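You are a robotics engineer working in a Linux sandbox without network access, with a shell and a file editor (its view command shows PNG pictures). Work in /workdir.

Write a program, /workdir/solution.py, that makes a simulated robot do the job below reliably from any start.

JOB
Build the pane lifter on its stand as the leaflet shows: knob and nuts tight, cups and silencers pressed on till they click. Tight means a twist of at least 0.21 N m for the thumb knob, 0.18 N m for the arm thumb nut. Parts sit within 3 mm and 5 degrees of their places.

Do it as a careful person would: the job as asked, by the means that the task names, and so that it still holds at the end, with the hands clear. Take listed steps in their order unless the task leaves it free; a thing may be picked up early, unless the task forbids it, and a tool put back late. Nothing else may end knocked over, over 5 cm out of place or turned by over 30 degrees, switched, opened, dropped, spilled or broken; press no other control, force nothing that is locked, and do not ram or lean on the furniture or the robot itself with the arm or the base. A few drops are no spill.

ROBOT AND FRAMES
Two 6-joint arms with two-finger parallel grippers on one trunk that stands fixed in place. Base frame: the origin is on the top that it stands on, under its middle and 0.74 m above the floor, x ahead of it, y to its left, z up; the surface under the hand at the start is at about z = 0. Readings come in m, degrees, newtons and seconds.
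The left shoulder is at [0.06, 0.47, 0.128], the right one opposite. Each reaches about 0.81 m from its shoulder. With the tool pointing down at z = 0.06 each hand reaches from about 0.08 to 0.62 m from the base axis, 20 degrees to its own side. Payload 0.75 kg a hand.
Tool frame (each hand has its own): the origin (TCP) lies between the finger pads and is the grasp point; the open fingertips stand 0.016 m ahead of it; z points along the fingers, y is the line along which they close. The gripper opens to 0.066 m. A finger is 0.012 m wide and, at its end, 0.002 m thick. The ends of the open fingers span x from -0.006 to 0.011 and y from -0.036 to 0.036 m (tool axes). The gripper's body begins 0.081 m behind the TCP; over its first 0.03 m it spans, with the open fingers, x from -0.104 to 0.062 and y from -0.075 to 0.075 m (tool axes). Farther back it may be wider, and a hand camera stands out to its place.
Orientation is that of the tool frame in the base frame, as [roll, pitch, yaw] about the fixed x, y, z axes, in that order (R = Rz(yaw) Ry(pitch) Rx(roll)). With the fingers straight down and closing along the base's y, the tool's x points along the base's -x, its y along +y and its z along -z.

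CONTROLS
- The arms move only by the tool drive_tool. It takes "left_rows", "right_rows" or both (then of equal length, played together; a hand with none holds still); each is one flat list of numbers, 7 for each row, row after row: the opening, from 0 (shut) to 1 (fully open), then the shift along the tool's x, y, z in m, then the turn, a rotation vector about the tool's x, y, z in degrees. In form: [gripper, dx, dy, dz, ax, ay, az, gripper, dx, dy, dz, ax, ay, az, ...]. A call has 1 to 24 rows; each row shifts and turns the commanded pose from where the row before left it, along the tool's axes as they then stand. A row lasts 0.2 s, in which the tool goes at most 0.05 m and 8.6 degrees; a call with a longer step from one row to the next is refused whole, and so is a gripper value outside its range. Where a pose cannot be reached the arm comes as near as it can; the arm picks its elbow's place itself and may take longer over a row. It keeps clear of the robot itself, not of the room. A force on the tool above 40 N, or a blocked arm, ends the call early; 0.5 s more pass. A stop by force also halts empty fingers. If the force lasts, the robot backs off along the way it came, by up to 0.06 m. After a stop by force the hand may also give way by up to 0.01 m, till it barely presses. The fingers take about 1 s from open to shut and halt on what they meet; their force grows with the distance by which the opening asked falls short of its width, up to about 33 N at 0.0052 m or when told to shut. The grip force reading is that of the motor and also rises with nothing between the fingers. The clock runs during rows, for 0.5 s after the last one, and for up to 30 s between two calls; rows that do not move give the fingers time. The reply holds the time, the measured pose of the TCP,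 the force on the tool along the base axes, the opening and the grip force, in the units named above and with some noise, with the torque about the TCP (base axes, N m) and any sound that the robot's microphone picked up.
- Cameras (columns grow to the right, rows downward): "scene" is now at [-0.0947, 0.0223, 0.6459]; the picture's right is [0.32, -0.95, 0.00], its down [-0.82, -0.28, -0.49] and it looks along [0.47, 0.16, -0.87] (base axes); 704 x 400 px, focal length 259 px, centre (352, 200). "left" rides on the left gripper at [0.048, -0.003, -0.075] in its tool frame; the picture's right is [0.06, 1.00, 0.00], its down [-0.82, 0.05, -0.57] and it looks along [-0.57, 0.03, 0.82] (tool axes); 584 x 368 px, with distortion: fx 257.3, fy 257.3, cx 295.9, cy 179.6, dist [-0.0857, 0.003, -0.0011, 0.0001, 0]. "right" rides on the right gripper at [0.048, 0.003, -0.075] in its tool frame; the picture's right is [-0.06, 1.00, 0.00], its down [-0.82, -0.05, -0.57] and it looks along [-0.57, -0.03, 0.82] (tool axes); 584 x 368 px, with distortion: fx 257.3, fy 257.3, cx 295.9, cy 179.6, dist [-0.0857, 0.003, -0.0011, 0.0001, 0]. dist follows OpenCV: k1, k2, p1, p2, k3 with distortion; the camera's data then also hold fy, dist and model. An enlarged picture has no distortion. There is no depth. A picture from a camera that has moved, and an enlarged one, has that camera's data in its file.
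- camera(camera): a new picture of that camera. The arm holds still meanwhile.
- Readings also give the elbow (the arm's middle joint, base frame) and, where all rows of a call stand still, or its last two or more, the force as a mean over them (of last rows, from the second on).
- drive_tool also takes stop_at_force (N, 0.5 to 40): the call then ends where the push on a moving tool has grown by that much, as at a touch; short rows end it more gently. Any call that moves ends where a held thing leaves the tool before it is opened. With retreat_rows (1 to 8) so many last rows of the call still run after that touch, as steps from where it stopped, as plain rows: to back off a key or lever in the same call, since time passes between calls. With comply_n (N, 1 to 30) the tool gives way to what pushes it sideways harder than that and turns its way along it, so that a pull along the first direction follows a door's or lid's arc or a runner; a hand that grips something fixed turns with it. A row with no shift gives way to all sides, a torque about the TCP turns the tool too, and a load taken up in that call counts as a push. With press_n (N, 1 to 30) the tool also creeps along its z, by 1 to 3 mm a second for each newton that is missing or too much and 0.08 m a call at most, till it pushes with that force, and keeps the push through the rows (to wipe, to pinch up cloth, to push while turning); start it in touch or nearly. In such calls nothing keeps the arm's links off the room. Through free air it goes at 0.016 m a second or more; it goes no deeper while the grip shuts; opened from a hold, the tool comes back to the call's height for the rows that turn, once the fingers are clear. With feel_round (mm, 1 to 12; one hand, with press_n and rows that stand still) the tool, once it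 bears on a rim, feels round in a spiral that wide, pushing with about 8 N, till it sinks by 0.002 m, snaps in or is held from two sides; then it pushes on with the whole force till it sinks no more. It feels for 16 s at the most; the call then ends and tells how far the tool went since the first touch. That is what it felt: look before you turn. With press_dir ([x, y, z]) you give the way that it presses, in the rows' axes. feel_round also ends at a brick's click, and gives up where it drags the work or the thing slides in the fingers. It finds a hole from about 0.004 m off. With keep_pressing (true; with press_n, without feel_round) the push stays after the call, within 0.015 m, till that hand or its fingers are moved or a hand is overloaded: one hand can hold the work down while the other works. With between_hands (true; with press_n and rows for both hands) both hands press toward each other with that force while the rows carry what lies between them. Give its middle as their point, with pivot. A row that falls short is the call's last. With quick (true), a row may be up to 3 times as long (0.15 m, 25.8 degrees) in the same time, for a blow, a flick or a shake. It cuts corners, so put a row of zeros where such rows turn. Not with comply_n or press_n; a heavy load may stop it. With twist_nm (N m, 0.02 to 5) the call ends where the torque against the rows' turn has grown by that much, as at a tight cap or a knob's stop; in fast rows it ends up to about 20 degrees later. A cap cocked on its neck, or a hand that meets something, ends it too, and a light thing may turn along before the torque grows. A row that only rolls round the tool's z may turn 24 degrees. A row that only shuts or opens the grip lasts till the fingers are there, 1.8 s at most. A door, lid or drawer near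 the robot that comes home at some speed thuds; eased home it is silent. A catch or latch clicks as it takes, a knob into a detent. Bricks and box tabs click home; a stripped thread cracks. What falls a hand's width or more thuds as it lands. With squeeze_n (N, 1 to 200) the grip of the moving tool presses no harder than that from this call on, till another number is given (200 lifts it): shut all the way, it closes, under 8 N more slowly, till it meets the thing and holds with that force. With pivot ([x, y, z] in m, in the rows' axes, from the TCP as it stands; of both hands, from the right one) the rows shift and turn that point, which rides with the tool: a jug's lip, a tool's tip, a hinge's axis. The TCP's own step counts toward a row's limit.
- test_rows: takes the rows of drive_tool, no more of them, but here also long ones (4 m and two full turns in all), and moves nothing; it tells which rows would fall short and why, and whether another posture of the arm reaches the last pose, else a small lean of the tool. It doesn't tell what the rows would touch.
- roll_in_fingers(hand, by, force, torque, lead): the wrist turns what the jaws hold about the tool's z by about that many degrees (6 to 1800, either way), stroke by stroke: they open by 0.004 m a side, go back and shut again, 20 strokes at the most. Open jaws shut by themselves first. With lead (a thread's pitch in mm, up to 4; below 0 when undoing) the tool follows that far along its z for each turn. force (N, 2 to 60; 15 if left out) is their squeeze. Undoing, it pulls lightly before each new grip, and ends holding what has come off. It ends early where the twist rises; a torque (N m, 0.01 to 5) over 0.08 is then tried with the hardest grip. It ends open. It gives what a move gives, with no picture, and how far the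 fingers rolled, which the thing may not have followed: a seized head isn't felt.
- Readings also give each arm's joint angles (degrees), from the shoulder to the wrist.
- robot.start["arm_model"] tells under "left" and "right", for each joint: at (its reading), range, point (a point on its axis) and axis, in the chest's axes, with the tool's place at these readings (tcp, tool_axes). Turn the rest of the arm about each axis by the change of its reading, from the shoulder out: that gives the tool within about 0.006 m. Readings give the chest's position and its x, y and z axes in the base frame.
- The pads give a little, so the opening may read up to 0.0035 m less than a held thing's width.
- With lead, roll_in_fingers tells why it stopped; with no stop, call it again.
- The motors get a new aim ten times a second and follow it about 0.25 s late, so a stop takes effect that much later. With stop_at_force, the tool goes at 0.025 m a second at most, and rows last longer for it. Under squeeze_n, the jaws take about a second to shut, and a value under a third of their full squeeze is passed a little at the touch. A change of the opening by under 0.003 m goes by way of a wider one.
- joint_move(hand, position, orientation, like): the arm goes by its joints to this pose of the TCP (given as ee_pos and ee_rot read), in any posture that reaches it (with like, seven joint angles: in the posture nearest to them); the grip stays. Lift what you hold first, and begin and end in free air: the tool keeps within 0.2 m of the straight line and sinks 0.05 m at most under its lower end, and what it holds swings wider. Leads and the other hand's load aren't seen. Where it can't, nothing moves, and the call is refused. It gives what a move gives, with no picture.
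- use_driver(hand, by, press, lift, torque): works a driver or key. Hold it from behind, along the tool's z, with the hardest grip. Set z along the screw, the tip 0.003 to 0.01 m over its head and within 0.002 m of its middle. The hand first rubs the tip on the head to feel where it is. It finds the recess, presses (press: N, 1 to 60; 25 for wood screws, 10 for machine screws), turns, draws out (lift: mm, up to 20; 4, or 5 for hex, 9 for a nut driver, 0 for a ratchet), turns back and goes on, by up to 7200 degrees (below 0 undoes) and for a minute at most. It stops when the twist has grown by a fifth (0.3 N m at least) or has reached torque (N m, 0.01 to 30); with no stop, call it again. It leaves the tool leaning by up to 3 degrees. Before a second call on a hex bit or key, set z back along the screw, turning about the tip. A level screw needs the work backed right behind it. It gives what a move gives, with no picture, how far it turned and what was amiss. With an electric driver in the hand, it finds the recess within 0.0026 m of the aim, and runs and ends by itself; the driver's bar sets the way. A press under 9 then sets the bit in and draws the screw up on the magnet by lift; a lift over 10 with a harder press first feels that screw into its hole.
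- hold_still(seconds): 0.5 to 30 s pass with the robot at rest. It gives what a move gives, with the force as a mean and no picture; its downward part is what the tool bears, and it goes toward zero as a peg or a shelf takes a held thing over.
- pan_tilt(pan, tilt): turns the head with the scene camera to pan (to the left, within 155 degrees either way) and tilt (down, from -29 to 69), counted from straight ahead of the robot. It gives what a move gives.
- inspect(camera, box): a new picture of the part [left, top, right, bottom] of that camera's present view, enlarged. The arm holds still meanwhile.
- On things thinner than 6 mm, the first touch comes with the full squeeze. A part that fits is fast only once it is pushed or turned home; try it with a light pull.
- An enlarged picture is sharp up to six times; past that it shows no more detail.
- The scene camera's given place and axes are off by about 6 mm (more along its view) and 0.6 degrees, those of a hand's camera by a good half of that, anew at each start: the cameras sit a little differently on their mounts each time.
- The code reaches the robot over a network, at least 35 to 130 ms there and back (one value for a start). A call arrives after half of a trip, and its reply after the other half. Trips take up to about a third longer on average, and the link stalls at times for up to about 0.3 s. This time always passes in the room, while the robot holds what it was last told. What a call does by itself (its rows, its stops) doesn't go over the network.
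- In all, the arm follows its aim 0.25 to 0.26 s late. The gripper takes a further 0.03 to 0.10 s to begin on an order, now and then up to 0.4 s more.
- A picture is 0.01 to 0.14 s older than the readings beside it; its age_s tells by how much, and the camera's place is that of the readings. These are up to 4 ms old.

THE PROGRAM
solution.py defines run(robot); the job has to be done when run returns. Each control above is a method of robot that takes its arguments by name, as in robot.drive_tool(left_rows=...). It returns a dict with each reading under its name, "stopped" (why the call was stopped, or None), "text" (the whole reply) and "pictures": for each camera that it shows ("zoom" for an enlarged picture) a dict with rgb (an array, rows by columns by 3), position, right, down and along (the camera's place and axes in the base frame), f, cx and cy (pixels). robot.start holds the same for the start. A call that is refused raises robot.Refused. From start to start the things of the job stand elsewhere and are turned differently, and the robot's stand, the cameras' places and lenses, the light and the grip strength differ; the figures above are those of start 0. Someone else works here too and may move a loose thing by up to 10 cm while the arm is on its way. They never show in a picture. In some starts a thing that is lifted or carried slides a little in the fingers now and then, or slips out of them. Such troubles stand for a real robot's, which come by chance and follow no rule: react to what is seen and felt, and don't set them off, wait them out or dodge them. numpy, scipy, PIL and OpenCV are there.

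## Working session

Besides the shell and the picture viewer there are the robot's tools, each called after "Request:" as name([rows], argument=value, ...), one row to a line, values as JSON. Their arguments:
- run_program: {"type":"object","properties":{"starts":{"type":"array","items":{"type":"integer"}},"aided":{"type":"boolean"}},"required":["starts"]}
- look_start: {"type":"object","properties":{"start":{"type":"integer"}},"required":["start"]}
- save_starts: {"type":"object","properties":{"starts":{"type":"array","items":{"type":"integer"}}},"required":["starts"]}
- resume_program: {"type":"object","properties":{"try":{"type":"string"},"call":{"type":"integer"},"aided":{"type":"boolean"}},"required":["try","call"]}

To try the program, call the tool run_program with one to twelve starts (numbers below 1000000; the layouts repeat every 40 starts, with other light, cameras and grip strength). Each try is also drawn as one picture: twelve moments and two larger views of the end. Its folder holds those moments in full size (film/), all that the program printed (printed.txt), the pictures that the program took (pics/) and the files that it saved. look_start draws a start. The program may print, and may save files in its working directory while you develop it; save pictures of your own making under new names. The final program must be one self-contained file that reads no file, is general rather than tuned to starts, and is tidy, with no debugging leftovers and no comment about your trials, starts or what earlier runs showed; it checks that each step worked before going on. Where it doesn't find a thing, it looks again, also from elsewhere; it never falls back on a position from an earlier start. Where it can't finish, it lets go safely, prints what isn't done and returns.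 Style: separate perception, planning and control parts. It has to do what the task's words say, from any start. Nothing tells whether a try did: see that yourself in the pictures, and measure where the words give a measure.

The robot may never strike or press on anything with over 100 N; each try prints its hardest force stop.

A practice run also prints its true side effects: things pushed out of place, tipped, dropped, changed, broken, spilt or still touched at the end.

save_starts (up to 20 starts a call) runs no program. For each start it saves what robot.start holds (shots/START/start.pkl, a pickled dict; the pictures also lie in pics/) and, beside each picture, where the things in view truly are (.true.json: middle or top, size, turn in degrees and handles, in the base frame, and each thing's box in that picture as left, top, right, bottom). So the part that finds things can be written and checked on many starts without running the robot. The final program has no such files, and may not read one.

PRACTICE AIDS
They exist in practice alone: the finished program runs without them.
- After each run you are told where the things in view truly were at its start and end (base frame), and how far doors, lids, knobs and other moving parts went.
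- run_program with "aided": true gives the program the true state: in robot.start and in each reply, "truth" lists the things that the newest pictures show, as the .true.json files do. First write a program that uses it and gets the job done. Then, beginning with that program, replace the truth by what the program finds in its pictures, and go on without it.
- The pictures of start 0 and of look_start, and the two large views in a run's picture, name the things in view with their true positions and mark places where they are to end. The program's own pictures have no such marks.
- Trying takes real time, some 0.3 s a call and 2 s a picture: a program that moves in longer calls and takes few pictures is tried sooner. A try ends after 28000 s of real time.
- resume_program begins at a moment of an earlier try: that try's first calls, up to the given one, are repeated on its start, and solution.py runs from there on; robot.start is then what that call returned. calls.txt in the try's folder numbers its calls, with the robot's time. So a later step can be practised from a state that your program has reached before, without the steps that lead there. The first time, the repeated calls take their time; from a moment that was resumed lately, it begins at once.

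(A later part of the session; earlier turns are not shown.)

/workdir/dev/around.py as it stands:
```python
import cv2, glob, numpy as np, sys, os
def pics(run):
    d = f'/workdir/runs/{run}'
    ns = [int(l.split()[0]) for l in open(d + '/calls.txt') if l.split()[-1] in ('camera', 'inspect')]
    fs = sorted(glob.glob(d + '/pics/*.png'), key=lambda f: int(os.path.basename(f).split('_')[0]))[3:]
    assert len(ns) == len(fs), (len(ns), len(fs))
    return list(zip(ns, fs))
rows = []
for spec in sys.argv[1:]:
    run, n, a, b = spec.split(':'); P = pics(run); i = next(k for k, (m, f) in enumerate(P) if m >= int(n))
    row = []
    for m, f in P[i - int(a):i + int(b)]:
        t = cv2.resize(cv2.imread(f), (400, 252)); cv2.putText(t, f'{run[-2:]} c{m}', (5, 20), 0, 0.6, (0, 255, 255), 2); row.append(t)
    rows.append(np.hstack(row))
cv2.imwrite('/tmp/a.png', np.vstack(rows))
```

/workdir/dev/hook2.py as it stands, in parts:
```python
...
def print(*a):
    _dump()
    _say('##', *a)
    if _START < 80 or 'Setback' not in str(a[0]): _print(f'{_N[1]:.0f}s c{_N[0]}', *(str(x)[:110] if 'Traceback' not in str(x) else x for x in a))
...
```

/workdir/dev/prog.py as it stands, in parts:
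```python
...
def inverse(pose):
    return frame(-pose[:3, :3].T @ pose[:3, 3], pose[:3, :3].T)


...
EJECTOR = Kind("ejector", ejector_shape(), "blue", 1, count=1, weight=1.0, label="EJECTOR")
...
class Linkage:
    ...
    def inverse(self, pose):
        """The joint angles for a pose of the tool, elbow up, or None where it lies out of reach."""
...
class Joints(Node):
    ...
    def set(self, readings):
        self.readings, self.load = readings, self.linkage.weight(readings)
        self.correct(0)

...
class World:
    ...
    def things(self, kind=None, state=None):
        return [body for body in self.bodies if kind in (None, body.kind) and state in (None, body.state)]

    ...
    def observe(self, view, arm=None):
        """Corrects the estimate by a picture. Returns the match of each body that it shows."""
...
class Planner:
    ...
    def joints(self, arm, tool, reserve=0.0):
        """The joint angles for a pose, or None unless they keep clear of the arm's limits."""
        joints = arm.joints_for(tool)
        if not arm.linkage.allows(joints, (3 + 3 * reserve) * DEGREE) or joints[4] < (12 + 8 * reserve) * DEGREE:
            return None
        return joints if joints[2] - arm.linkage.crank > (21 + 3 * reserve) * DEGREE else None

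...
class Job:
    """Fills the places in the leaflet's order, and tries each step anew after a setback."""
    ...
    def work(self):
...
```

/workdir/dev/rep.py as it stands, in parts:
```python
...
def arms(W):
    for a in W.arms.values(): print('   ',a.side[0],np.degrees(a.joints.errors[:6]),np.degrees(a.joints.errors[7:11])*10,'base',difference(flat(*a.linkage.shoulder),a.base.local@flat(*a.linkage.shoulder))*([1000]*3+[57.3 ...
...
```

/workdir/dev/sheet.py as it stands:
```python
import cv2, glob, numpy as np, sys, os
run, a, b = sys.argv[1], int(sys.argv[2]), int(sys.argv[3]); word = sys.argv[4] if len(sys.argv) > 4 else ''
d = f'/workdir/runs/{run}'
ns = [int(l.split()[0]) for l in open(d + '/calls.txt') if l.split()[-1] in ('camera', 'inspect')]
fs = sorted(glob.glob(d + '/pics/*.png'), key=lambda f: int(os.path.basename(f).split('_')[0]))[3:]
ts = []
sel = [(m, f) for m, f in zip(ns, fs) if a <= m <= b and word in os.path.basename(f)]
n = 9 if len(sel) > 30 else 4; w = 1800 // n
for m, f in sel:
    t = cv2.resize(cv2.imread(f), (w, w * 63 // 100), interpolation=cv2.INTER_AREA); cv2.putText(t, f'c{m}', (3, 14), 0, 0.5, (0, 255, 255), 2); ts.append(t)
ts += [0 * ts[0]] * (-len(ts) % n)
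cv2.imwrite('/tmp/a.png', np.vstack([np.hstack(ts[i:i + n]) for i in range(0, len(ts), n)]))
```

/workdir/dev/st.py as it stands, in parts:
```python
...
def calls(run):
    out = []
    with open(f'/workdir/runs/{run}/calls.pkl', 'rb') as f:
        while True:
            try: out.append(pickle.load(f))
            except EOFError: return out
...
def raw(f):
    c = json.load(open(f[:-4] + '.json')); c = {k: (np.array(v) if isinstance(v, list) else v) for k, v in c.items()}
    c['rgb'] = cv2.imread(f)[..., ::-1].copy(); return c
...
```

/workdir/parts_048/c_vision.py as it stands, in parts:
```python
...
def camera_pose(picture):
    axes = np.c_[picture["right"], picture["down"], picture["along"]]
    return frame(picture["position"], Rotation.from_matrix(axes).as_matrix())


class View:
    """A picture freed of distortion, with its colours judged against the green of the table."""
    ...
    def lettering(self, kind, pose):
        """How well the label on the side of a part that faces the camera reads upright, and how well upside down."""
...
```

```bash
cd /workdir/dev; python3 sheet.py 048_start225 272 400 left; sed -n 275,350p ../runs/048_start225/calls.txt | awk '{printf "%s:%s:%s ", $1,$2,substr($4,1,3)}'; sed -n 300,415p ../parts/c_vision.py; sed -n 1,60p ../parts/b_models.py; sed -n 150,183p ../parts/b_models.py
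```

```text
275:378.0:dri 276:378.7:joi 277:379.7:dri 278:380.8:dri 279:380.9:cam 280:386.4:dri 281:387.1:dri 282:387.1:cam 283:389.9:dri 284:390.9:pan 285:390.9:cam 286:391.2:ins 287:391.4:ins 288:391.6:ins 289:391.8:ins 290:392.0:ins 291:392.2:ins 292:397.6:dri 293:397.6:cam 294:398.6:joi 295:399.4:joi 296:400.2:joi 297:400.2:cam 298:401.1:joi 299:401.9:joi 300:402.9:dri 301:404.0:dri 302:409.6:dri 303:411.1:dri 304:411.1:cam 305:414.2:joi 306:415.0:joi 307:415.8:joi 308:415.8:cam 309:416.7:joi 310:417.4:joi 311:418.2:joi 312:419.0:joi 313:419.8:joi 314:420.5:joi 315:425.9:dri 316:426.7:joi 317:427.5:joi 318:428.2:joi 319:429.0:joi 320:429.8:joi 321:429.8:cam 322:430.7:joi 323:431.5:joi 324:432.3:joi 325:433.0:joi 326:433.8:joi 327:434.5:joi 328:434.6:cam 329:435.5:joi 330:436.4:dri 331:437.6:dri 332:437.6:cam 333:442.7:dri 334:442.7:cam 335:443.7:joi 336:444.5:joi 337:445.3:joi 338:445.4:cam 339:446.2:joi 340:447.0:joi 341:447.9:dri 342:449.1:dri 343:455.3:dri 344:456.7:dri 345:457.5:joi 346:458.4:dri 347:458.5:cam 348:462.8:dri 349:463.9:pan 350:463.9:cam                 contours = cv2.findContours(patch, cv2.RETR_EXTERNAL, cv2.CHAIN_APPROX_SIMPLE)[0]
                cv2.drawContours(patch, contours, -1, 1, cv2.FILLED)
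                around = cv2.dilate(patch, np.ones((9, 9), np.uint8)) > patch
                if self.view.table[window][around].mean() > 0.3 and self.taken[window][patch > 0].mean() < 0.5:
                    yield colour, low, patch

    def overlap(self, kind, pose, corner, patch):
        """How well the kind's outline covers the patch. Its bare metal may mirror the table, so that does not count."""
        pose = self.to_camera @ pose
        painted = self.view.paint(np.zeros_like(patch), kind.shape.solids[:kind.painted], pose, corner)
        bare = self.view.paint(np.zeros_like(patch), kind.shape.solids[kind.painted:], pose, corner) & patch
        return ((painted | bare) & patch).sum() / (painted | patch).sum()

    def outlines(self, kind, rest, corner, patch):
        """The kind laid on the patch in all turns, resting that way; those that cover it best come first."""
        pixels = np.argwhere(patch)[:, ::-1] + corner
        middle = apply(kind.rests[rest], kind.middle)
        spots = self.view.on_level(self.camera, pixels[::len(pixels) // 200 + 1], middle[2])
        size = math.sqrt(len(pixels)) / self.view.focal * np.linalg.norm(spots.mean(0) - self.camera[:3, 3])
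        if not 0.4 < size / kind.radius < 2.6:
            return []
        way = np.linalg.eigh(np.cov(spots[:, :2].T))[1][:, 1]
        upright = abs(kind.rests[rest][2, 2]) > 0.99
        turns = np.arange(1 if upright and kind.is_round else 6 if upright else 12) * math.pi / 6
        turns = turns + math.atan2(way[1], way[0])
        if kind is STAND:
            turns = wrap(turns, math.pi)      # its label faces the robot
        poses = [flat(*spots.mean(0)[:2], 0, yaw) @ kind.rests[rest] for yaw in turns]
        return ranked(Sighting(kind, rest, pose, self.overlap(kind, pose, corner, patch)) for pose in poses)

    def confirm(self, sighting, corner, patch):
        """Fits the sighting's edges and scores it by outline, edges and brightness."""
        kind = sighting.kind
        pixel = np.linalg.norm(sighting.pose[:3, 3] - self.camera[:3, 3]) / self.view.focal / MM
        slack = pixel + 0.06 * kind.radius / MM
        covariance = table_scatter(kind.rests[sighting.rest], (slack, slack, 0.3), (0.5, 0.5, 6))
        sighting.match = Matcher(self.view, kind.shape, self.screens).fit(self.to_camera @ sighting.pose, covariance)
        if sighting.match is None:
            sighting.score = 0
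            return sighting
        sighting.pose = self.camera @ sighting.match.pose
        sighting.score = (sighting.match.quality + 0.6 * self.overlap(kind, sighting.pose, corner, patch)
                          + 0.12 * (sighting.rest == "upright") - 0.15 * (kind in self.complete))
        return sighting

    def name(self, kinds, corner, patch):
        """The best sighting for a patch. Other rests, then other turns, are tried only while nothing fits it well."""
        shade = np.median(self.view.shade[tuple((np.argwhere(patch) + corner[::-1]).T)])
        kinds = [kind for kind in kinds if kind.shade[0] - 0.15 < shade < kind.shade[1] + 0.15]

        def rounds():
            yield ranked(guess for kind in kinds for guess in self.outlines(kind, "upright", corner, patch)[:1])
            tipped = [self.outlines(kind, rest, corner, patch) for kind in kinds for rest in list(kind.rests)[1:]]
            yield ranked(guess for turns in tipped for guess in turns[:2])[:9]
            yield ranked(guess for turns in tipped for guess in turns
                         if guess.kind.is_round and guess.kind not in self.complete and guess.match is None)[:24]

        best = Sighting(None, None, None, 0.0)
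        for guesses in rounds():
            best = ranked([best] + [self.confirm(guess, corner, patch) for guess in guesses if guess.score > 0.45])[0]
            if best.score > self.SURE:
                break
        return best

    def find(self, kinds, wanted):
        """Sightings of the given kinds whose places pass the test `wanted`."""
        found, unsure = [], []

        def claim(sighting):
            outline = self.view.paint(np.zeros_like(self.taken), sighting.kind.shape.solids, sighting.match.pose)
            if self.taken[outline > 0].mean() < 0.4:
                self.taken |= outline
                found.append(sighting)

        for colour, corner, patch in self.patches():
            if wanted(self.view.on_level(self.camera, np.argwhere(patch).mean(0)[::-1] + corner, 10 * MM)[0]):
                sighting = self.name([kind for kind in kinds if kind.colour == colour], corner, patch)
                if sighting.score > self.SURE:
                    claim(sighting)
                elif sighting.score > self.LIKELY:
                    unsure.append(sighting)
        for sighting in ranked(unsure):
            claim(sighting)
        return found

    def find_leaflet(self):
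        """Tries places for the leaflet's foot, which has paper above it and table before and beside it."""
        along = np.linspace(-0.195, 0.195, 12)
        on_paper = [(0.006, y, 0.012) for y in along] + [(0.015, y, 0.03) for y in (-0.2, 0.2)] * 2
        on_table = [(-0.012, y, 0) for y in along] + [(x, y, 0) for x in (0.005, 0.015, 0.025) for y in (-0.23, 0.23)]
        paper = self.view.colours["neutral"] & (self.view.shade > -0.2)
        places = np.mgrid[0.2:0.8:0.01, -0.45:0.45:0.01, 0:1].reshape(3, -1).T
        best = Sighting(LEAFLET, "upright", np.eye(4), 0.0)
        for yaw in np.arange(-24, 25, 3) * DEGREE:
            votes = []
            for marks, mask in ((on_paper, paper), (on_table, self.view.table)):
                pixels = self.view.project(apply(self.to_camera, places[:, None] + apply(flat(0, 0, 0, yaw), marks)))
                pixels = np.clip(np.round(pixels).astype(int), 0, self.view.size - 1)
                votes.append(mask[pixels[..., 1], pixels[..., 0]].mean(1))
            scores = votes[0] * votes[1]
            if scores.max() > best.score:
                best.pose, best.score = flat(*places[scores.argmax()], yaw), scores.max()
        if best.score > 0.6:
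            covariance = scatter(np.array([8, 8, 0.5]), np.array([0.5, 3, 2]))
            best.match = Matcher(self.view, LEAFLET.shape, self.screens).fit(self.to_camera @ best.pose, covariance)
        if best.match is None:
            return []
        best.pose = self.camera @ best.match.pose
        return [best]


def table_scatter(rest, shift, spin):
    """The covariance, in its own axes, of a thing that rests that way and may shift and turn in the table's axes."""
    back = adjoint(inverse(rest))
    return back @ scatter(np.array(shift), np.array(spin)) @ back.T
# ======================================================================================
# Models of the parts, the furniture and the gripper (mm, z up from the underside)
# ======================================================================================

@dataclass
class Grip:
    """How the fingers hold a part: they close along the y axis of a frame on it."""

    pose: np.ndarray
    bite: float                      # how far the fingertips go past that frame
    width: float                     # what the opening reads then
    opening: float                   # how wide they open to pass the part
    pad: float                       # where along the tool's x the pads hold it
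    spill: tuple = None              # a rest, and a pose from which the part falls into it when it is let go

    @property
    def point(self):
        return self.pose[:3, 3]

    def scatter(self, shift, spin):
        """The covariance of a part that may shift (mm) and turn (degrees) along the grip's axes."""
        return adjoint(self.pose) @ scatter(np.array(shift), np.array(spin)) @ adjoint(self.pose).T


@dataclass(eq=False)
class Kind:
    name: str
    shape: Shape
    colour: str
    painted: int                     # so many of the shape's first solids have that colour
    shade: tuple = (-9.0, 9.0)       # range of its brightness, as a logarithm of the table's
    count: int = 0                   # so many belong to the lifter
    is_round: bool = False
    weight: float = 0.0              # in newtons, where it matters
    label: str = ""                  # the lettering on its long sides, where only that tells its top from its bottom

    def __post_init__(self):
        self.rests, self.grips = {"upright": np.eye(4)}, {}
        self.middle = np.mean([solid.middle for solid in self.shape.solids[:self.painted]], axis=0)
        self.radius = np.linalg.norm(self.shape.corners - self.middle, axis=1).max()
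        self.span = 2 * self.shape.corners[:, 1].max()
        self.skin = self.shape.skin(5 * MM if self.count else max(6 * MM, self.radius / 11))
        inside = np.vstack([solid.middle + 0.6 * (solid.skin(self.radius / 3) - solid.middle)
                            for solid in self.shape.solids[:self.painted]])
        self.core = inside[::len(inside) // 60 + 1]

    def on_table(self, degrees, endwise=False):
        """The pose in which it touches the table at the origin, tipped over by an angle."""
        pose = frame(axes=turn(np.radians((0, degrees, 0) if self.is_round or endwise else (degrees, 0, 0))))
        foot = apply(pose, self.middle) * (1, 1, 0) + UP * apply(pose, self.shape.corners)[:, 2].min()
        return shifted(pose, -foot)

    def may_rest(self, **angles):
        self.rests.update({name: self.on_table(degrees, name == "edge") for name, degrees in angles.items()})
        return self

    def held(self, rest, height, bite, width, pad=3.5, spill=None):
        """Adds the grip for a rest, at a height above the table. The upright one serves for rests that have none."""
        opening = round(self.span if rest == "upright" else width * MM, 3) + FINGER_GAP
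        pose = inverse(self.rests[rest]) @ frame(UP * height * MM)
FINGER_GAP = 12 * MM                     # by so much the fingers open wider than a part
FULL_OPENING = 66 * MM

STAND = Kind("stand", stand_shape(), "neutral", 1, BLACK)
LEAFLET = Kind("leaflet", leaflet_shape(), "neutral", 8, WHITE)
HOLDER = Kind("holder", Shape().box(-45, 45, -15, 15, 0, 12), "neutral", 1, BLACK)
BEAM = Kind("main beam", beam_shape(), "neutral", 1, METAL, count=1, weight=1.5)
EJECTOR = Kind("ejector", ejector_shape(), "blue", 1, count=1, weight=1.0, label="EJECTOR")
CROSS_ARM = Kind("cross arm", cross_arm_shape(), "red", 1, count=2, weight=0.7)
KNOB = Kind("thumb knob", thumb_shape(15.9, 18.7, 9.6, 7.4, 4.3), "neutral", 1, BLACK, count=1, is_round=True)
NUT = Kind("thumb nut", thumb_shape(12.85, 16, 8.3, 6.9, 3.4), "neutral", 1, METAL, count=2, is_round=True)
SILENCER = Kind("silencer", silencer_shape(), "neutral", 1, WHITE, count=2, is_round=True)
SLEEVE = Kind("sleeve", sleeve_shape(), "yellow", 1, count=4, is_round=True)
CUP = Kind("suction cup", cup_shape(), "neutral", 4, BLACK, count=4, is_round=True)

BEAM.may_rest(lying=90).held("upright", 6, 3.5, 32).held("lying", 25, 4, 12, spill=("upright", 50))
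EJECTOR.may_rest(lying=90, edge=90, inverted=180).held("upright", 10, 4, 32)
EJECTOR.held("lying", 25, 4, 22, spill=("upright", 42))
CROSS_ARM.may_rest(lying=90).held("upright", 8, 2, 24).held("lying", 18, 3, 12, spill=("upright", 40))
KNOB.may_rest(lying=51, edge=90, inverted=180).held("upright", 12, 3, 30.5, pad=1.5)
NUT.may_rest(lying=56, edge=90, inverted=180).held("upright", 11, 3, 24.5, pad=1.5)
SILENCER.may_rest(lying=90, inverted=180).held("upright", 17, 3, 15.5)
SLEEVE.may_rest(lying=90).held("upright", 12, 3, 17)
CUP.may_rest(lying=71, inverted=180).held("upright", 30, 20, 34.5).held("inverted", 26, 2, 19.5, spill=("lying", 110))
KINDS = (STAND, HOLDER, BEAM, EJECTOR, CROSS_ARM, KNOB, NUT, SILENCER, SLEEVE, CUP)

GRIPPER_BODY = (Shape().box(-28, 28, -75, 75, -106, -81).box(38, 62, -11, 11, -92, -70).box(28, 50, -11, 11, -106, -85)
                .box(-104, -28, -28, 28, -150, -102).box(-32, 28, -28, 28, -215, -106))
POLE = Kind("pole", Shape().cone(0, 0, 0, 16, 54).cone(0, 0, 16, 60, 42).hull(
    [(x + dx, dy, z) for x, z in ((0, 60), (-230, 400)) for dx in (-30, 30) for dy in (-30, 30)]), "neutral", 3)
ARM_BASE = Kind("arm base", Shape().cone(0, 0, 0, 20, 108).cone(0, 0, 20, 82, 72).cone(0, 0, 82, 165, 58)
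                .box(-200, -60, -52, 52, 0, 62), "neutral", 4)
```

View /tmp/a.png

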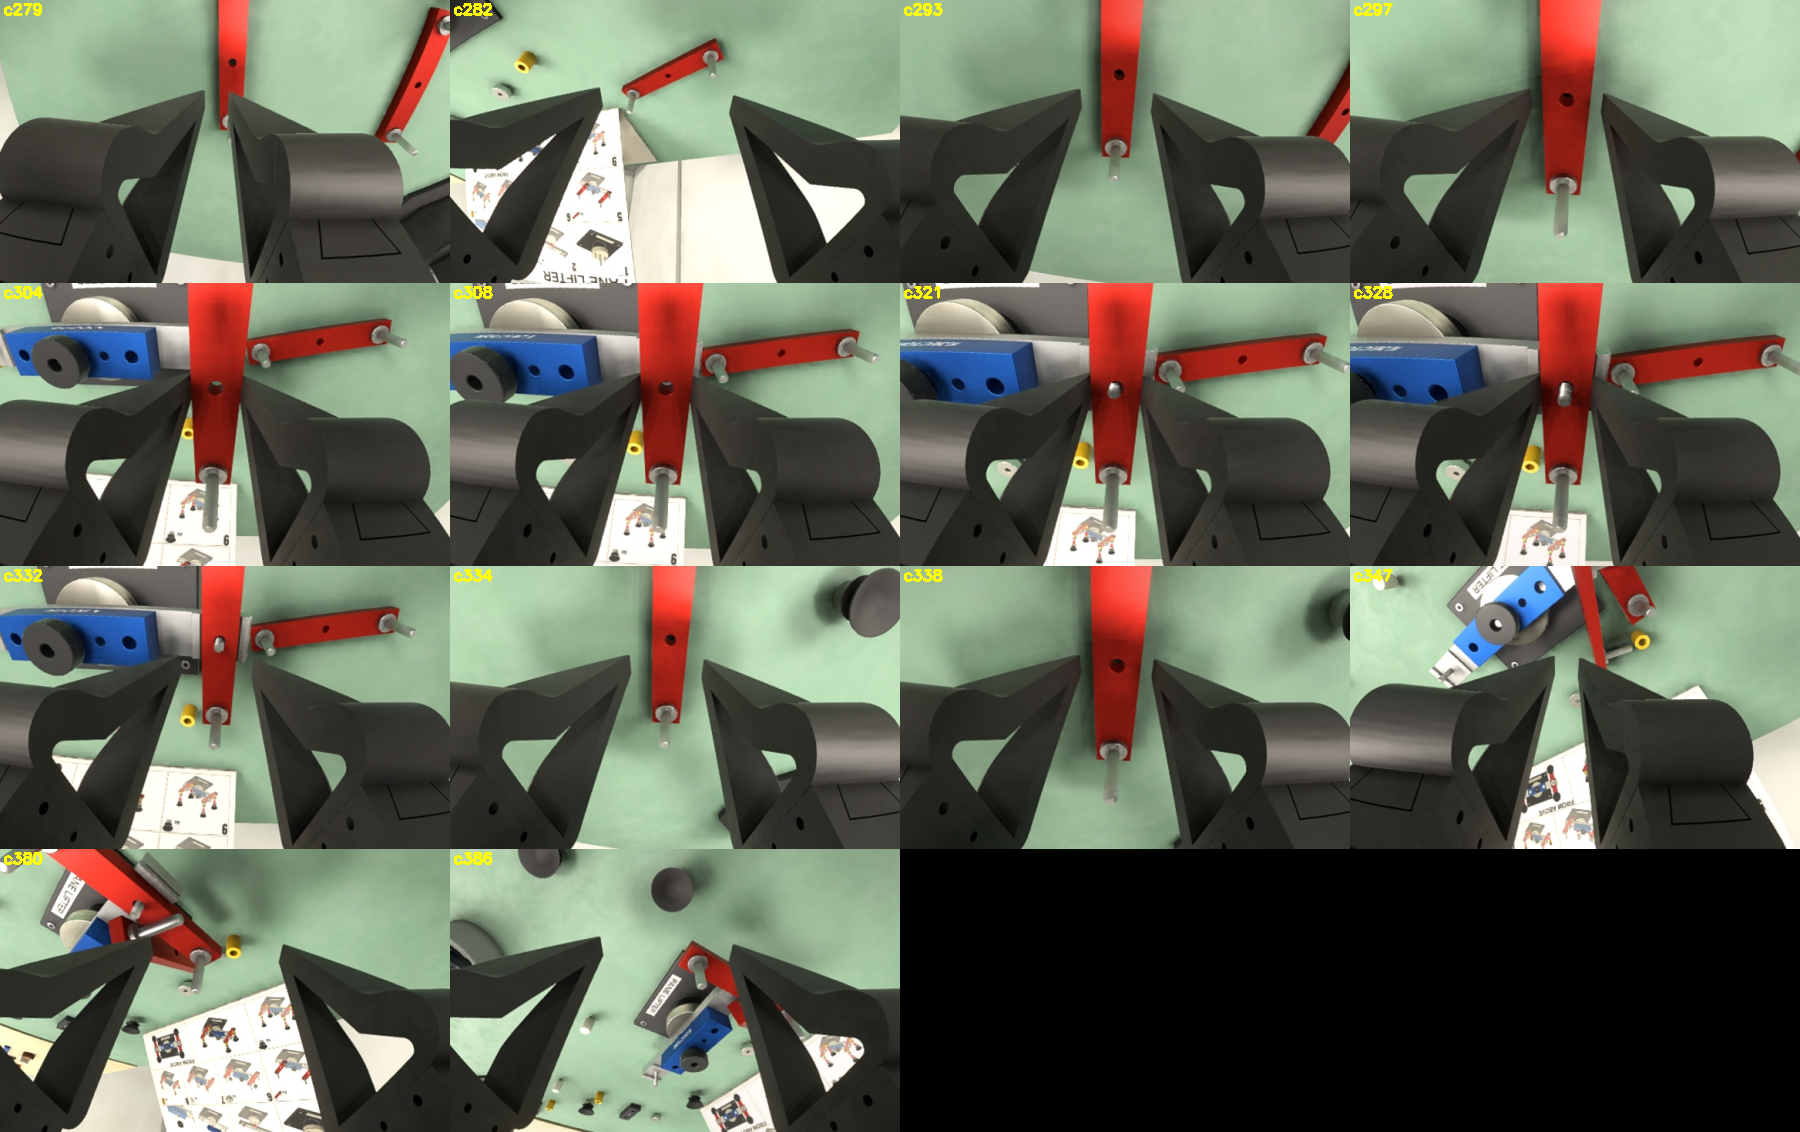

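```bash
cd /workdir/runs; for f in 0[2-4]*_start*/log.txt; do awk -v f=${f%/log.txt} '/INJECT/{inj=NR} /STOP.*row.*left the tool/{s=NR} /forget.*held/{ if (s && NR-s<6 && !(inj && NR-inj<8)) {sub(/.*forget /,""); print f, $0}}' $f; done | sed -E 's/ +/ /g; s/^[0-9]+_start//' | sort -n | awk '{k=$1 $2; if (c[k]++<3) printf "%s; ", $0}'; cd ../dev; python3 around.py 048_start230:330:4:0 048_start230:446:4:0 048_start220:186:4:0 048_start229:187:4:0 048_start222:408:4:0 048_start226:398:4:0; grep -n "def lettering" -A32 ../parts/c_vision.py | cut -d- -f2-
```

```text
17 cross arm held [309.7 176.2 122.2]; 17 ejector held [242.4 344. 59.1]; 19 cross arm held [405.6 231.7 123.3]; 19 cross arm held [511.3 83.6 55.6]; 26 cross arm held [444.8 -82.8 125.9]; 26 cross arm held [472.4 -93.3 124.8]; 49 cross arm held [237.8 88.3 104.2]; 49 cross arm held [331.4 225.5 71.8]; 49 cross arm held [378.3 248.3 69.2]; 55 cross arm held [455.9 355.6 52.7]; 124 cross arm held [234.4 216. 142.4]; 124 cross arm held [259. 98.3 116.6]; 125 cross arm held [268.3 233.2 123.3]; 131 main beam held [134.4 10.6 116.3]; 133 ejector held [497.6 326.5 57.3]; 135 cross arm held [447.1 282.8 71.1]; 139 ejector held [224.2 245.4 58.3]; 165 cross arm held [301.9 257.4 50.7]; 200 cross arm held [270.6 282.4 132.9]; 200 cross arm held [271.8 282.9 54.8]; 200 cross arm held [400.4 404.7 54.2]; 201 cross arm held [224.9 217.2 53.6]; 108:    def lettering(self, kind, pose):
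        """How well the label on the side of a part that faces the camera reads upright, and how well upside down."""
        side, grain = np.sign(inverse(pose)[1, 3]), 0.25 * MM
        down, across = np.mgrid[-9 * MM:9 * MM:grain, -24 * MM:24 * MM:grain]
        points = kind.middle + np.dstack([-side * across, np.full_like(across, side * kind.span / 2), -down])
        strip = cv2.remap(self.rgb[..., 0], self.project(apply(pose, points)).astype(np.float32), None, cv2.INTER_CUBIC)
        text = cv2.putText(np.zeros((80, 400), np.uint8), kind.label, (10, 60), cv2.FONT_HERSHEY_DUPLEX, 2, 255, 10)
        left, top, width, height = cv2.boundingRect(text)
        size = [round(length / grain) for length in LETTERING]
        text = cv2.resize(text[top:top + height, left:left + width], size, interpolation=cv2.INTER_AREA)
        text = cv2.GaussianBlur(text, (0, 0), 1.5)
        return [cv2.matchTemplate(strip, way, cv2.TM_CCOEFF_NORMED).max() for way in (text, cv2.flip(text, -1))]


@dataclass
class Match:
    pose: np.ndarray          # of the shape, in the camera's frame
    information: np.ndarray   # how sharply the edges fix a step of that pose
    pull: tuple = (0,) * 6    # and how they still pull on it
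    quality: float = 1.0      # the share of the expected edge points that were found

    def bearing(self):
        """The match without what size and foreshortening tell, which a far camera misjudges for all things alike."""
        eye = np.r_[inverse(self.pose)[:3, 3], 0, 0, 0]
        doubt = np.outer(eye, eye) / 10 + scatter(0, np.array([10, 10, 0]))
        keep = np.linalg.inv(np.eye(6) + self.information @ doubt)
        return Match(self.pose, keep @ self.information, keep @ self.pull, self.quality)


class Matcher:
    """Lays a shape on a picture by its edges. Poses are in the camera's frame; screens are (shape, pose, margin)."""

    ENOUGH = 10                      # the fewest edge points for a fit
```

View /tmp/a.png

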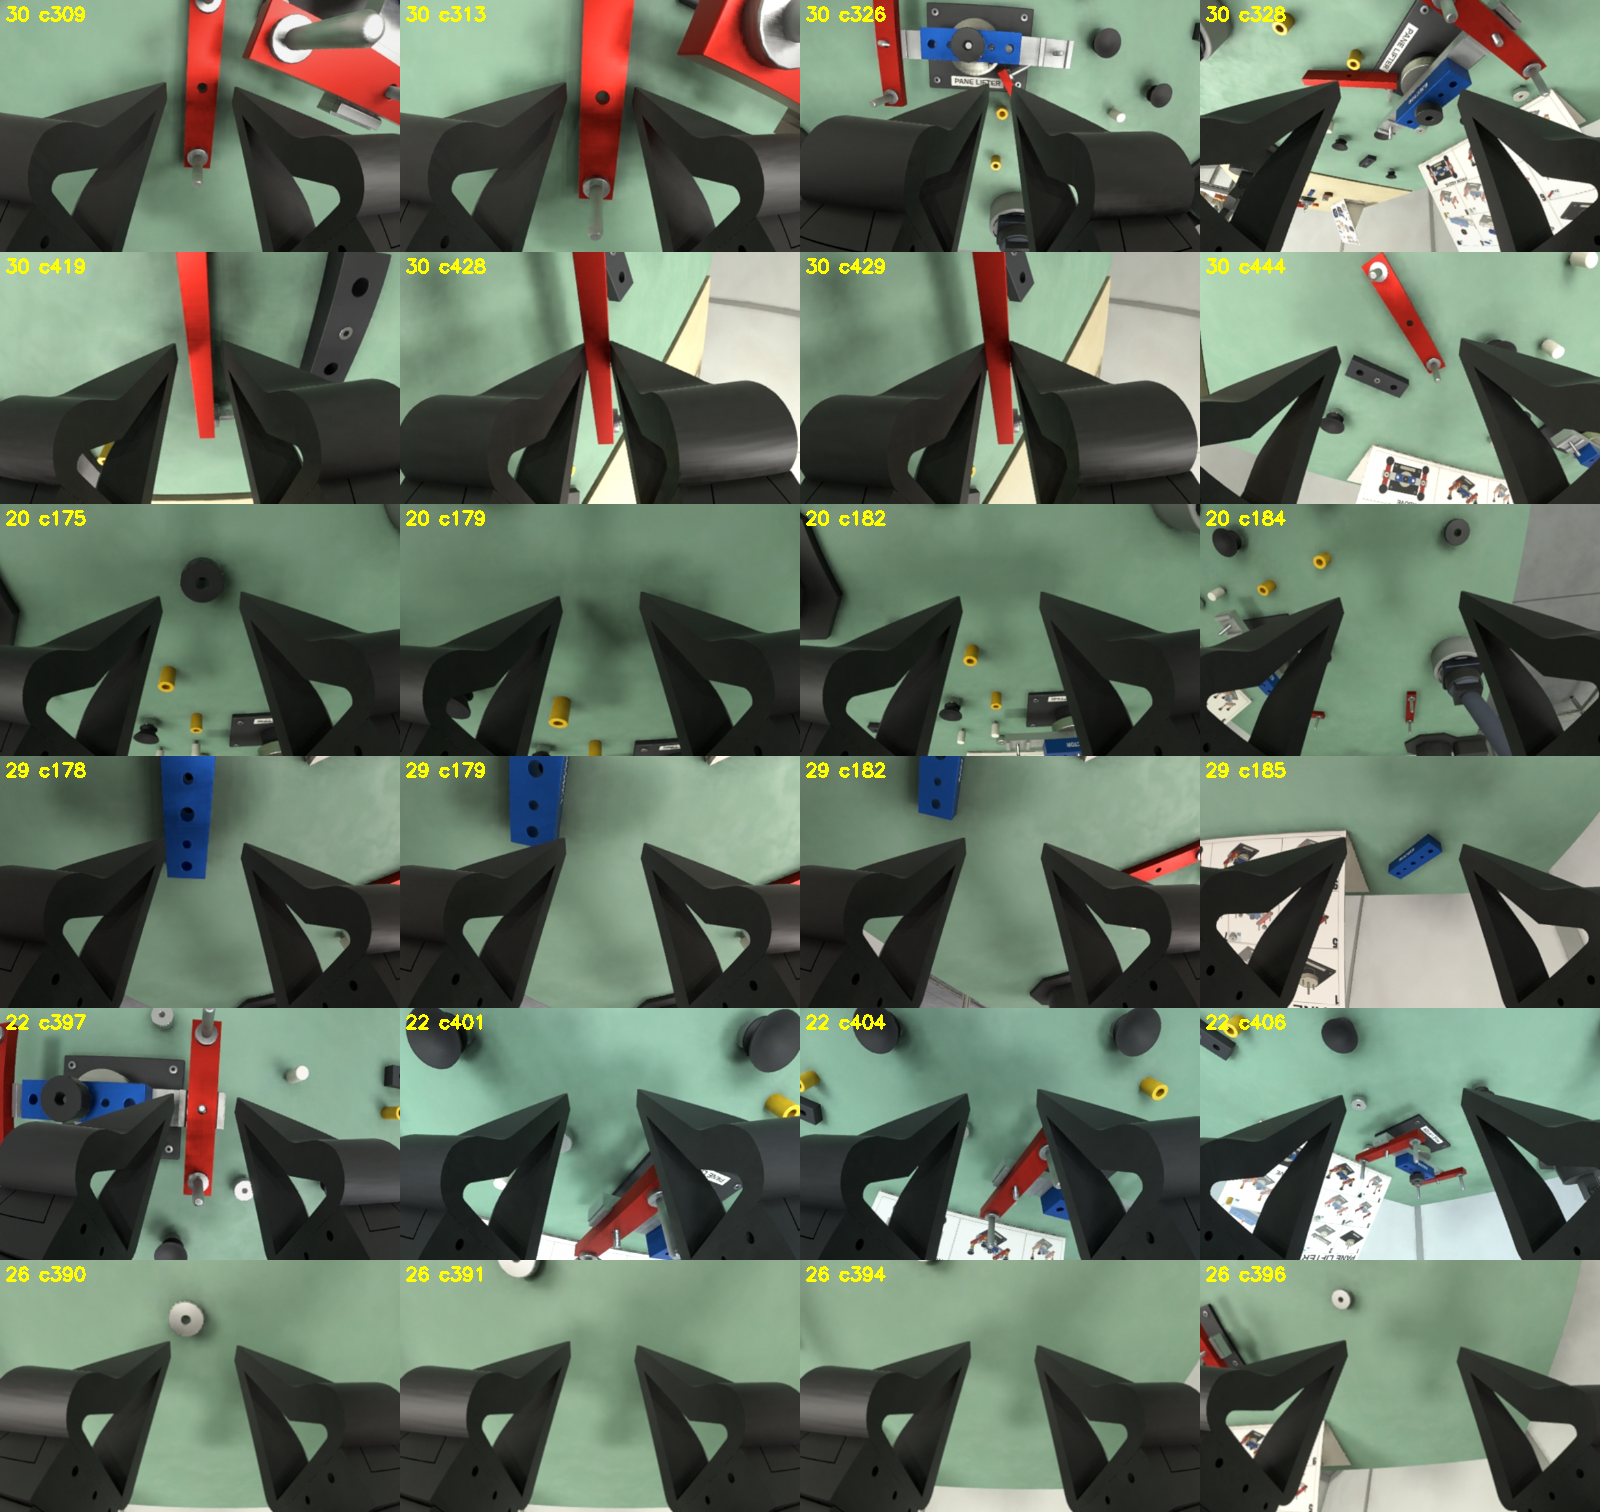

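```bash
cd /workdir; sed -n 1,107p parts/c_vision.py; cd dev; cat > rp.py <<'E'
from st import *
class Stop(Exception): pass
def pics(run):
    d = f'/workdir/runs/{run}'
    ns = [int(l.split()[0]) for l in open(d + '/calls.txt') if l.split()[-1] in ('camera', 'inspect')]
    fs = sorted(glob.glob(d + '/pics/*.png'), key=lambda f: int(os.path.basename(f).split('_')[0]))[3:]
    return list(zip(ns, fs))
def setarm(W, f, p):
    side = f.split('_')[-1][:-4]; a = W.arms.get(side)
    if a: a.joints.set(a.linkage.inverse(camera_pose(p) @ inverse(a.mount))); a.width = 0.066
    return a
def begin(run):
    Q = pics(run)
    class R:
        class Refused(Exception): pass
        start = dict(calls('047_start200')[0][3], pictures={s: raw(f'/workdir/runs/047_start200/pics/000_{s}.png') for s in ('left', 'right', 'scene')})
    J = Job(R()); J.scout.travel = lambda *a: None; J.link.move = lambda *a, **k: None
    def picture(camera, box=None):
        n, f = Q.pop(0); p = raw(f); assert box is not None or camera in f, (n, f, camera); setarm(J.world, f, p); return View(p)
    J.link.picture = picture
    def fill(p): raise Stop
    J.fill = fill
    try: J.work()
    except Stop: pass
    return J, Q
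class D(pickle.Pickler):
    def persistent_id(s, o):
        if isinstance(o, Kind): return ('kind', o.name)
        if isinstance(o, type) and getattr(prog, o.__name__, None) is o: return ('class', o.__name__)
E
cat > w5.py <<'E'
from rp import *
rows=[]
for run in sys.argv[1:]:
    J, Q = begin(run); W = J.world; e = W.things(EJECTOR)[0]; row=[]
    if '225' in run:
        os.makedirs(f'/workdir/runs/{run}/st', exist_ok=True); D(open(f'/workdir/runs/{run}/st/0040.pkl', 'wb')).dump(J.planner)
    for i, (n, f) in enumerate(Q):
        if 'zoom' in f and 'left' in Q[i-1][1] and n < 300:
            p = raw(Q[i-1][1]); a = setarm(W, Q[i-1][1], p); whole = View(p); W.observe(whole, a); tile = View(raw(f))
            pose = inverse(tile.given_pose) @ whole.given_pose @ inverse(a.camera.pose()) @ e.pose()
            print(run, n, np.array(tile.lettering(EJECTOR, pose))*100, inverse(pose)[:3,3]*1000)
            row.append(cv2.resize(tile.rgb[...,::-1],(300,189)))
    rows.append(np.hstack((row+[0*row[0]]*6)[:6]))
cv2.imwrite('/tmp/a.png', np.vstack(rows))
E
OMP_NUM_THREADS=1 python3 w5.py 048_start222 048_start224 048_start225
```

```text
# ======================================================================================
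# Perception: one picture
# ======================================================================================

def camera_pose(picture):
    axes = np.c_[picture["right"], picture["down"], picture["along"]]
    return frame(picture["position"], Rotation.from_matrix(axes).as_matrix())


class View:
    """A picture freed of distortion, with its colours judged against the green of the table."""

    def __init__(self, picture):
        self.given_pose = camera_pose(picture)
        self.focal = picture["f"]
        self.centre = np.array([picture["cx"], picture["cy"]]) - 0.5
        self.size = np.array(picture["rgb"].shape[1::-1])
        self.rgb = self.undistorted(picture)
        smooth = cv2.GaussianBlur(self.rgb.astype(np.float32), (0, 0), 0.8)
        logs = np.log(smooth + 6)
        cast = (logs[..., 0] + logs[..., 2]) / 2 - logs[..., 1]
        warmth = (logs[..., 0] - logs[..., 2]) / 2
        shade = logs.mean(2)
        green = (cast < -0.13) & (cast > -0.4) & (np.abs(warmth) < 0.22) & (shade > 4.1)
        if green.sum() < 200:
            green = cast <= np.quantile(cast, 0.05)
        level = np.median(shade[green])
        cast, warmth, self.shade = cast - np.median(cast[green]), warmth - np.median(warmth[green]), shade - level
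        plain = np.abs(warmth) < 0.28
        self.colours = {"red": (warmth >= 0.28) & (cast > 0.3), "yellow": (warmth >= 0.28) & (cast < 0.15),
                        "blue": warmth <= -0.28, "neutral": plain & ((cast > 0.115) | (self.shade < -0.95))}
        self.table = (np.abs(warmth) < 0.11) & ~self.colours["neutral"]
        self.dark = self.shade < -0.6
        tones = np.sqrt(smooth * (160 / math.exp(level)) + 6)
        self.tones = (2 * tones - tones.mean(2, keepdims=True)).astype(np.float32)

    def undistorted(self, picture):
        if "dist" not in picture:
            return picture["rgb"]
        ideal = np.array([[self.focal, 0, self.centre[0]], [0, self.focal, self.centre[1]], [0, 0, 1]])
        lens = ideal.copy()
        lens[1, 1] = picture.get("fy", self.focal)
        maps = cv2.initUndistortRectifyMap(lens, np.array(picture["dist"], float), None, ideal,
                                           tuple(self.size.tolist()), cv2.CV_32FC1)
        return cv2.remap(picture["rgb"], *maps, cv2.INTER_CUBIC, borderMode=cv2.BORDER_REPLICATE)

    def project(self, points):
        return points[..., :2] / np.maximum(points[..., 2:], 4 * MM) * self.focal + self.centre

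    def contains(self, points, border=3):
        pixels = self.project(points)
        return (points[:, 2] > 20 * MM) & np.all((pixels > border) & (pixels < self.size - 1 - border), axis=1)

    def on_level(self, camera, pixels, height):
        """Where the sight lines through the pixels meet a level plane."""
        slopes = (np.atleast_2d(pixels) - self.centre) / self.focal
        rays = np.c_[slopes, np.ones(len(slopes))] @ camera[:3, :3].T
        return camera[:3, 3] + rays * (height - camera[2, 3]) / np.minimum(rays[:, 2:], -0.05)

    def motion(self, pose, points):
        """How the pixels of a shape's points move with a small step of its pose."""
        seen = apply(pose, points)
        slopes = np.zeros((len(points), 2, 3))
        slopes[:, 0, 0] = slopes[:, 1, 1] = 1
        slopes[:, :, 2] = -seen[:, :2] / seen[:, 2:]
        slopes = slopes * (self.focal / seen[:, 2, None, None]) @ pose[:3, :3]
        return np.concatenate([slopes, np.cross(points[:, None], slopes)], axis=2)

    def paint(self, mask, solids, pose, corner=(0, 0)):
        """Fills the outline of the solids in a mask whose top left pixel is the given corner of the picture."""
        for solid in solids:
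            points = apply(pose, solid.corners)
            if points[:, 2].max() > 20 * MM:
                pixels = np.clip(self.project(points) - corner, -2e4, 2e4)
                cv2.fillConvexPoly(mask, cv2.convexHull(np.round(pixels * 8).astype(np.int32)), 1, shift=3)
        return mask

    def nearest_edges(self, pixels, normals, reach):
        """The distance along each normal to the likeliest edge within reach, and how clear that edge is."""
        steps = np.arange(-math.ceil(reach) - 1, math.ceil(reach) + 1.1, 0.5)
        across = pixels[:, None] + steps[:, None] * normals[:, None]
        profile = 0
        for side in (-1.2, 0, 1.2):
            grid = (across + side * normals[:, None, ::-1] * (-1, 1)).astype(np.float32)
            profile = profile + cv2.remap(self.tones, grid, None, cv2.INTER_CUBIC, borderMode=cv2.BORDER_REPLICATE) / 3
        slope, steps = np.linalg.norm(profile[:, 2:] - profile[:, :-2], axis=2), steps[1:-1]
        peaks = np.zeros(slope.shape, bool)
        peaks[:, 1:-1] = (slope[:, 1:-1] >= slope[:, 2:]) & (slope[:, 1:-1] > slope[:, :-2])
        merit = peaks * slope / (slope + 0.8) * np.exp(-(steps / reach) ** 2)
        best = np.clip(merit.argmax(1), 1, len(steps) - 2)
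        before, top, after = (slope[np.arange(len(pixels)), best + k] for k in (-1, 0, 1))
        offsets = steps[best] + 0.25 * np.clip((before - after) / np.minimum(before - 2 * top + after, -1e-6), -1, 1)
        return offsets, peaks.any(1) * np.clip((top - 0.15) / 0.6, 0, 1)

    def edge_maps(self, low, high, blur):
        """For eight directions, how near each pixel of a window is to an edge that faces that way."""
        window = self.tones[low[1]:high[1], low[0]:high[0]]
        dx, dy = (cv2.Sobel(window, cv2.CV_32F, *order) / 8 for order in ((1, 0), (0, 1)))
        xx, xy, yy = (dx * dx).sum(2), (dx * dy).sum(2), (dy * dy).sum(2)
        maps = []
        for angle in np.arange(8) * math.pi / 8:
            cos, sin = math.cos(angle), math.sin(angle)
            energy = np.maximum(cos * cos * xx + 2 * cos * sin * xy + sin * sin * yy, 0)
            strength = (energy / (energy + 0.15) * (energy / (xx + yy + 1e-9)) ** 4).astype(np.float32)
            maps.append(cv2.GaussianBlur(cv2.dilate(strength, np.ones((blur, blur), np.uint8)), (0, 0), blur / 3))
        return np.array(maps)
Traceback (most recent call last):
  File "/workdir/dev/w5.py", line 13, in <module>
    rows.append(np.hstack((row+[0*row[0]]*6)[:6]))
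                                  ~~~^^^
IndexError: list index out of range
```

View /tmp/a.png

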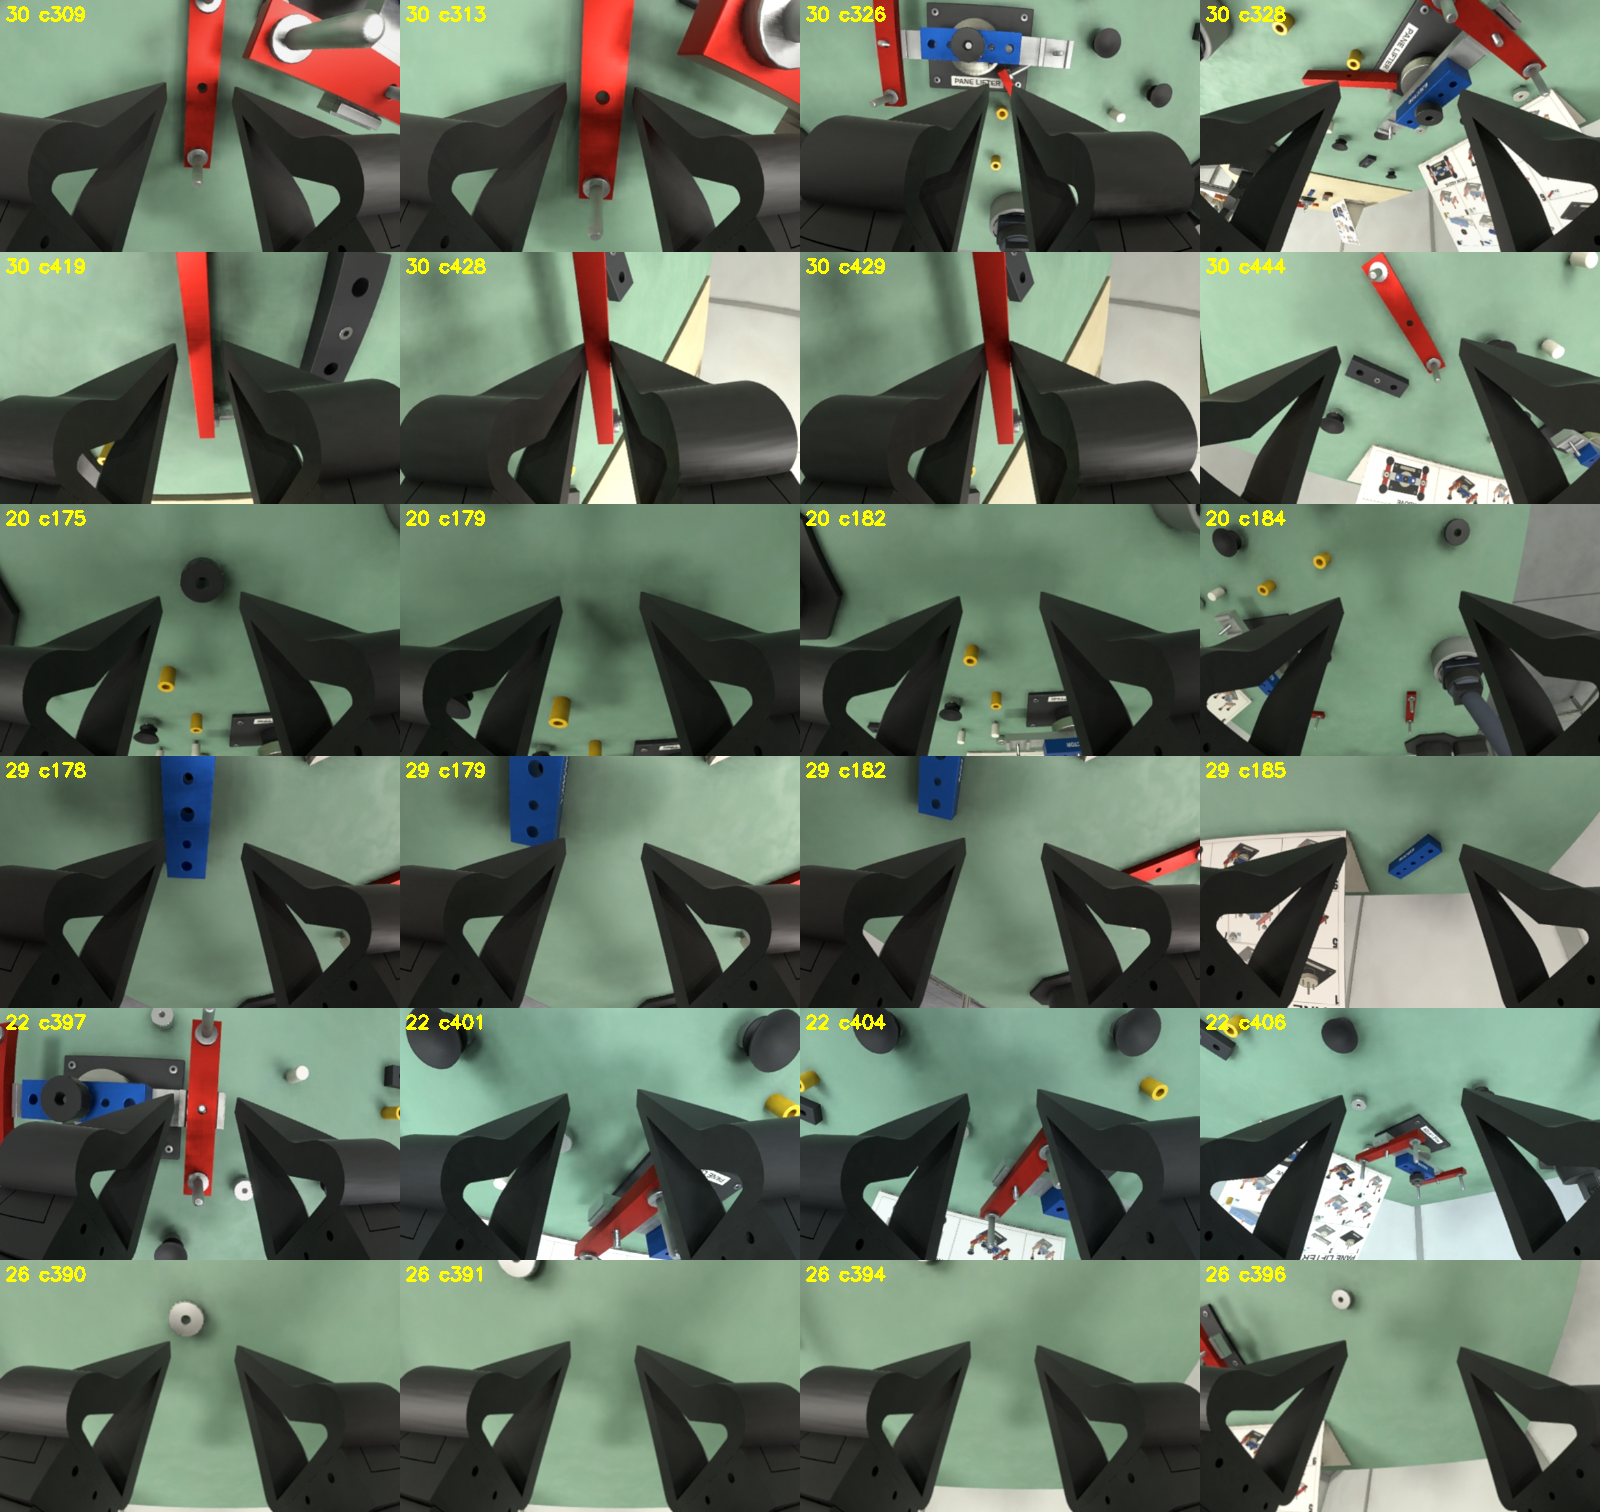

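```bash
cd /workdir/dev; ls ../runs/048_start222/pics | grep png | sed -n 25,50p | paste -sd' '; sed -i "s/if 'zoom' in f and/if raw(f)['f'] > 400 and/; s/for i, (n, f) in enumerate(Q):/for i, (n, f) in enumerate(Q[:70]):/" w5.py; OMP_NUM_THREADS=1 python3 w5.py 048_start222 048_start224 048_start225
```

```text
060_right.png 069_right.png 070_right.png 085_right.png 087_right.png 092_right.png 1014_right.png 102_right.png 1033_right.png 1037_right.png 103_right.png 1042_left.png 1046_left.png 1054_left.png 1059_left.png 1073_left.png 1076_right.png 1080_right.png 1087_right.png 1088_right.png 1100_right.png 1104_left.png 1108_left.png 1115_left.png 1119_left.png 1131_left.pngTraceback (most recent call last):
  File "/workdir/dev/w5.py", line 13, in <module>
    rows.append(np.hstack((row+[0*row[0]]*6)[:6]))
                                  ~~~^^^
IndexError: list index out of range
```

```bash
cd /workdir/dev; for k in 222 224 225; do grep inspect ../runs/048_start$k/calls.txt | awk '{print $1}' | paste -sd' '; done; python3 sheet.py 048_start225 100 175
```

```text
7 8 9 10 11 12 13 14 15 410 411 412 413 414 415 416 417 418
7 8 9 10 11 12 13
7 8 9 10 11 12 286 287 288 289 290 291 351 352 353 354 355 356 359 360 361 362 363 364 365 366 367 370 371 372 373 374 375 376 377 378
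```

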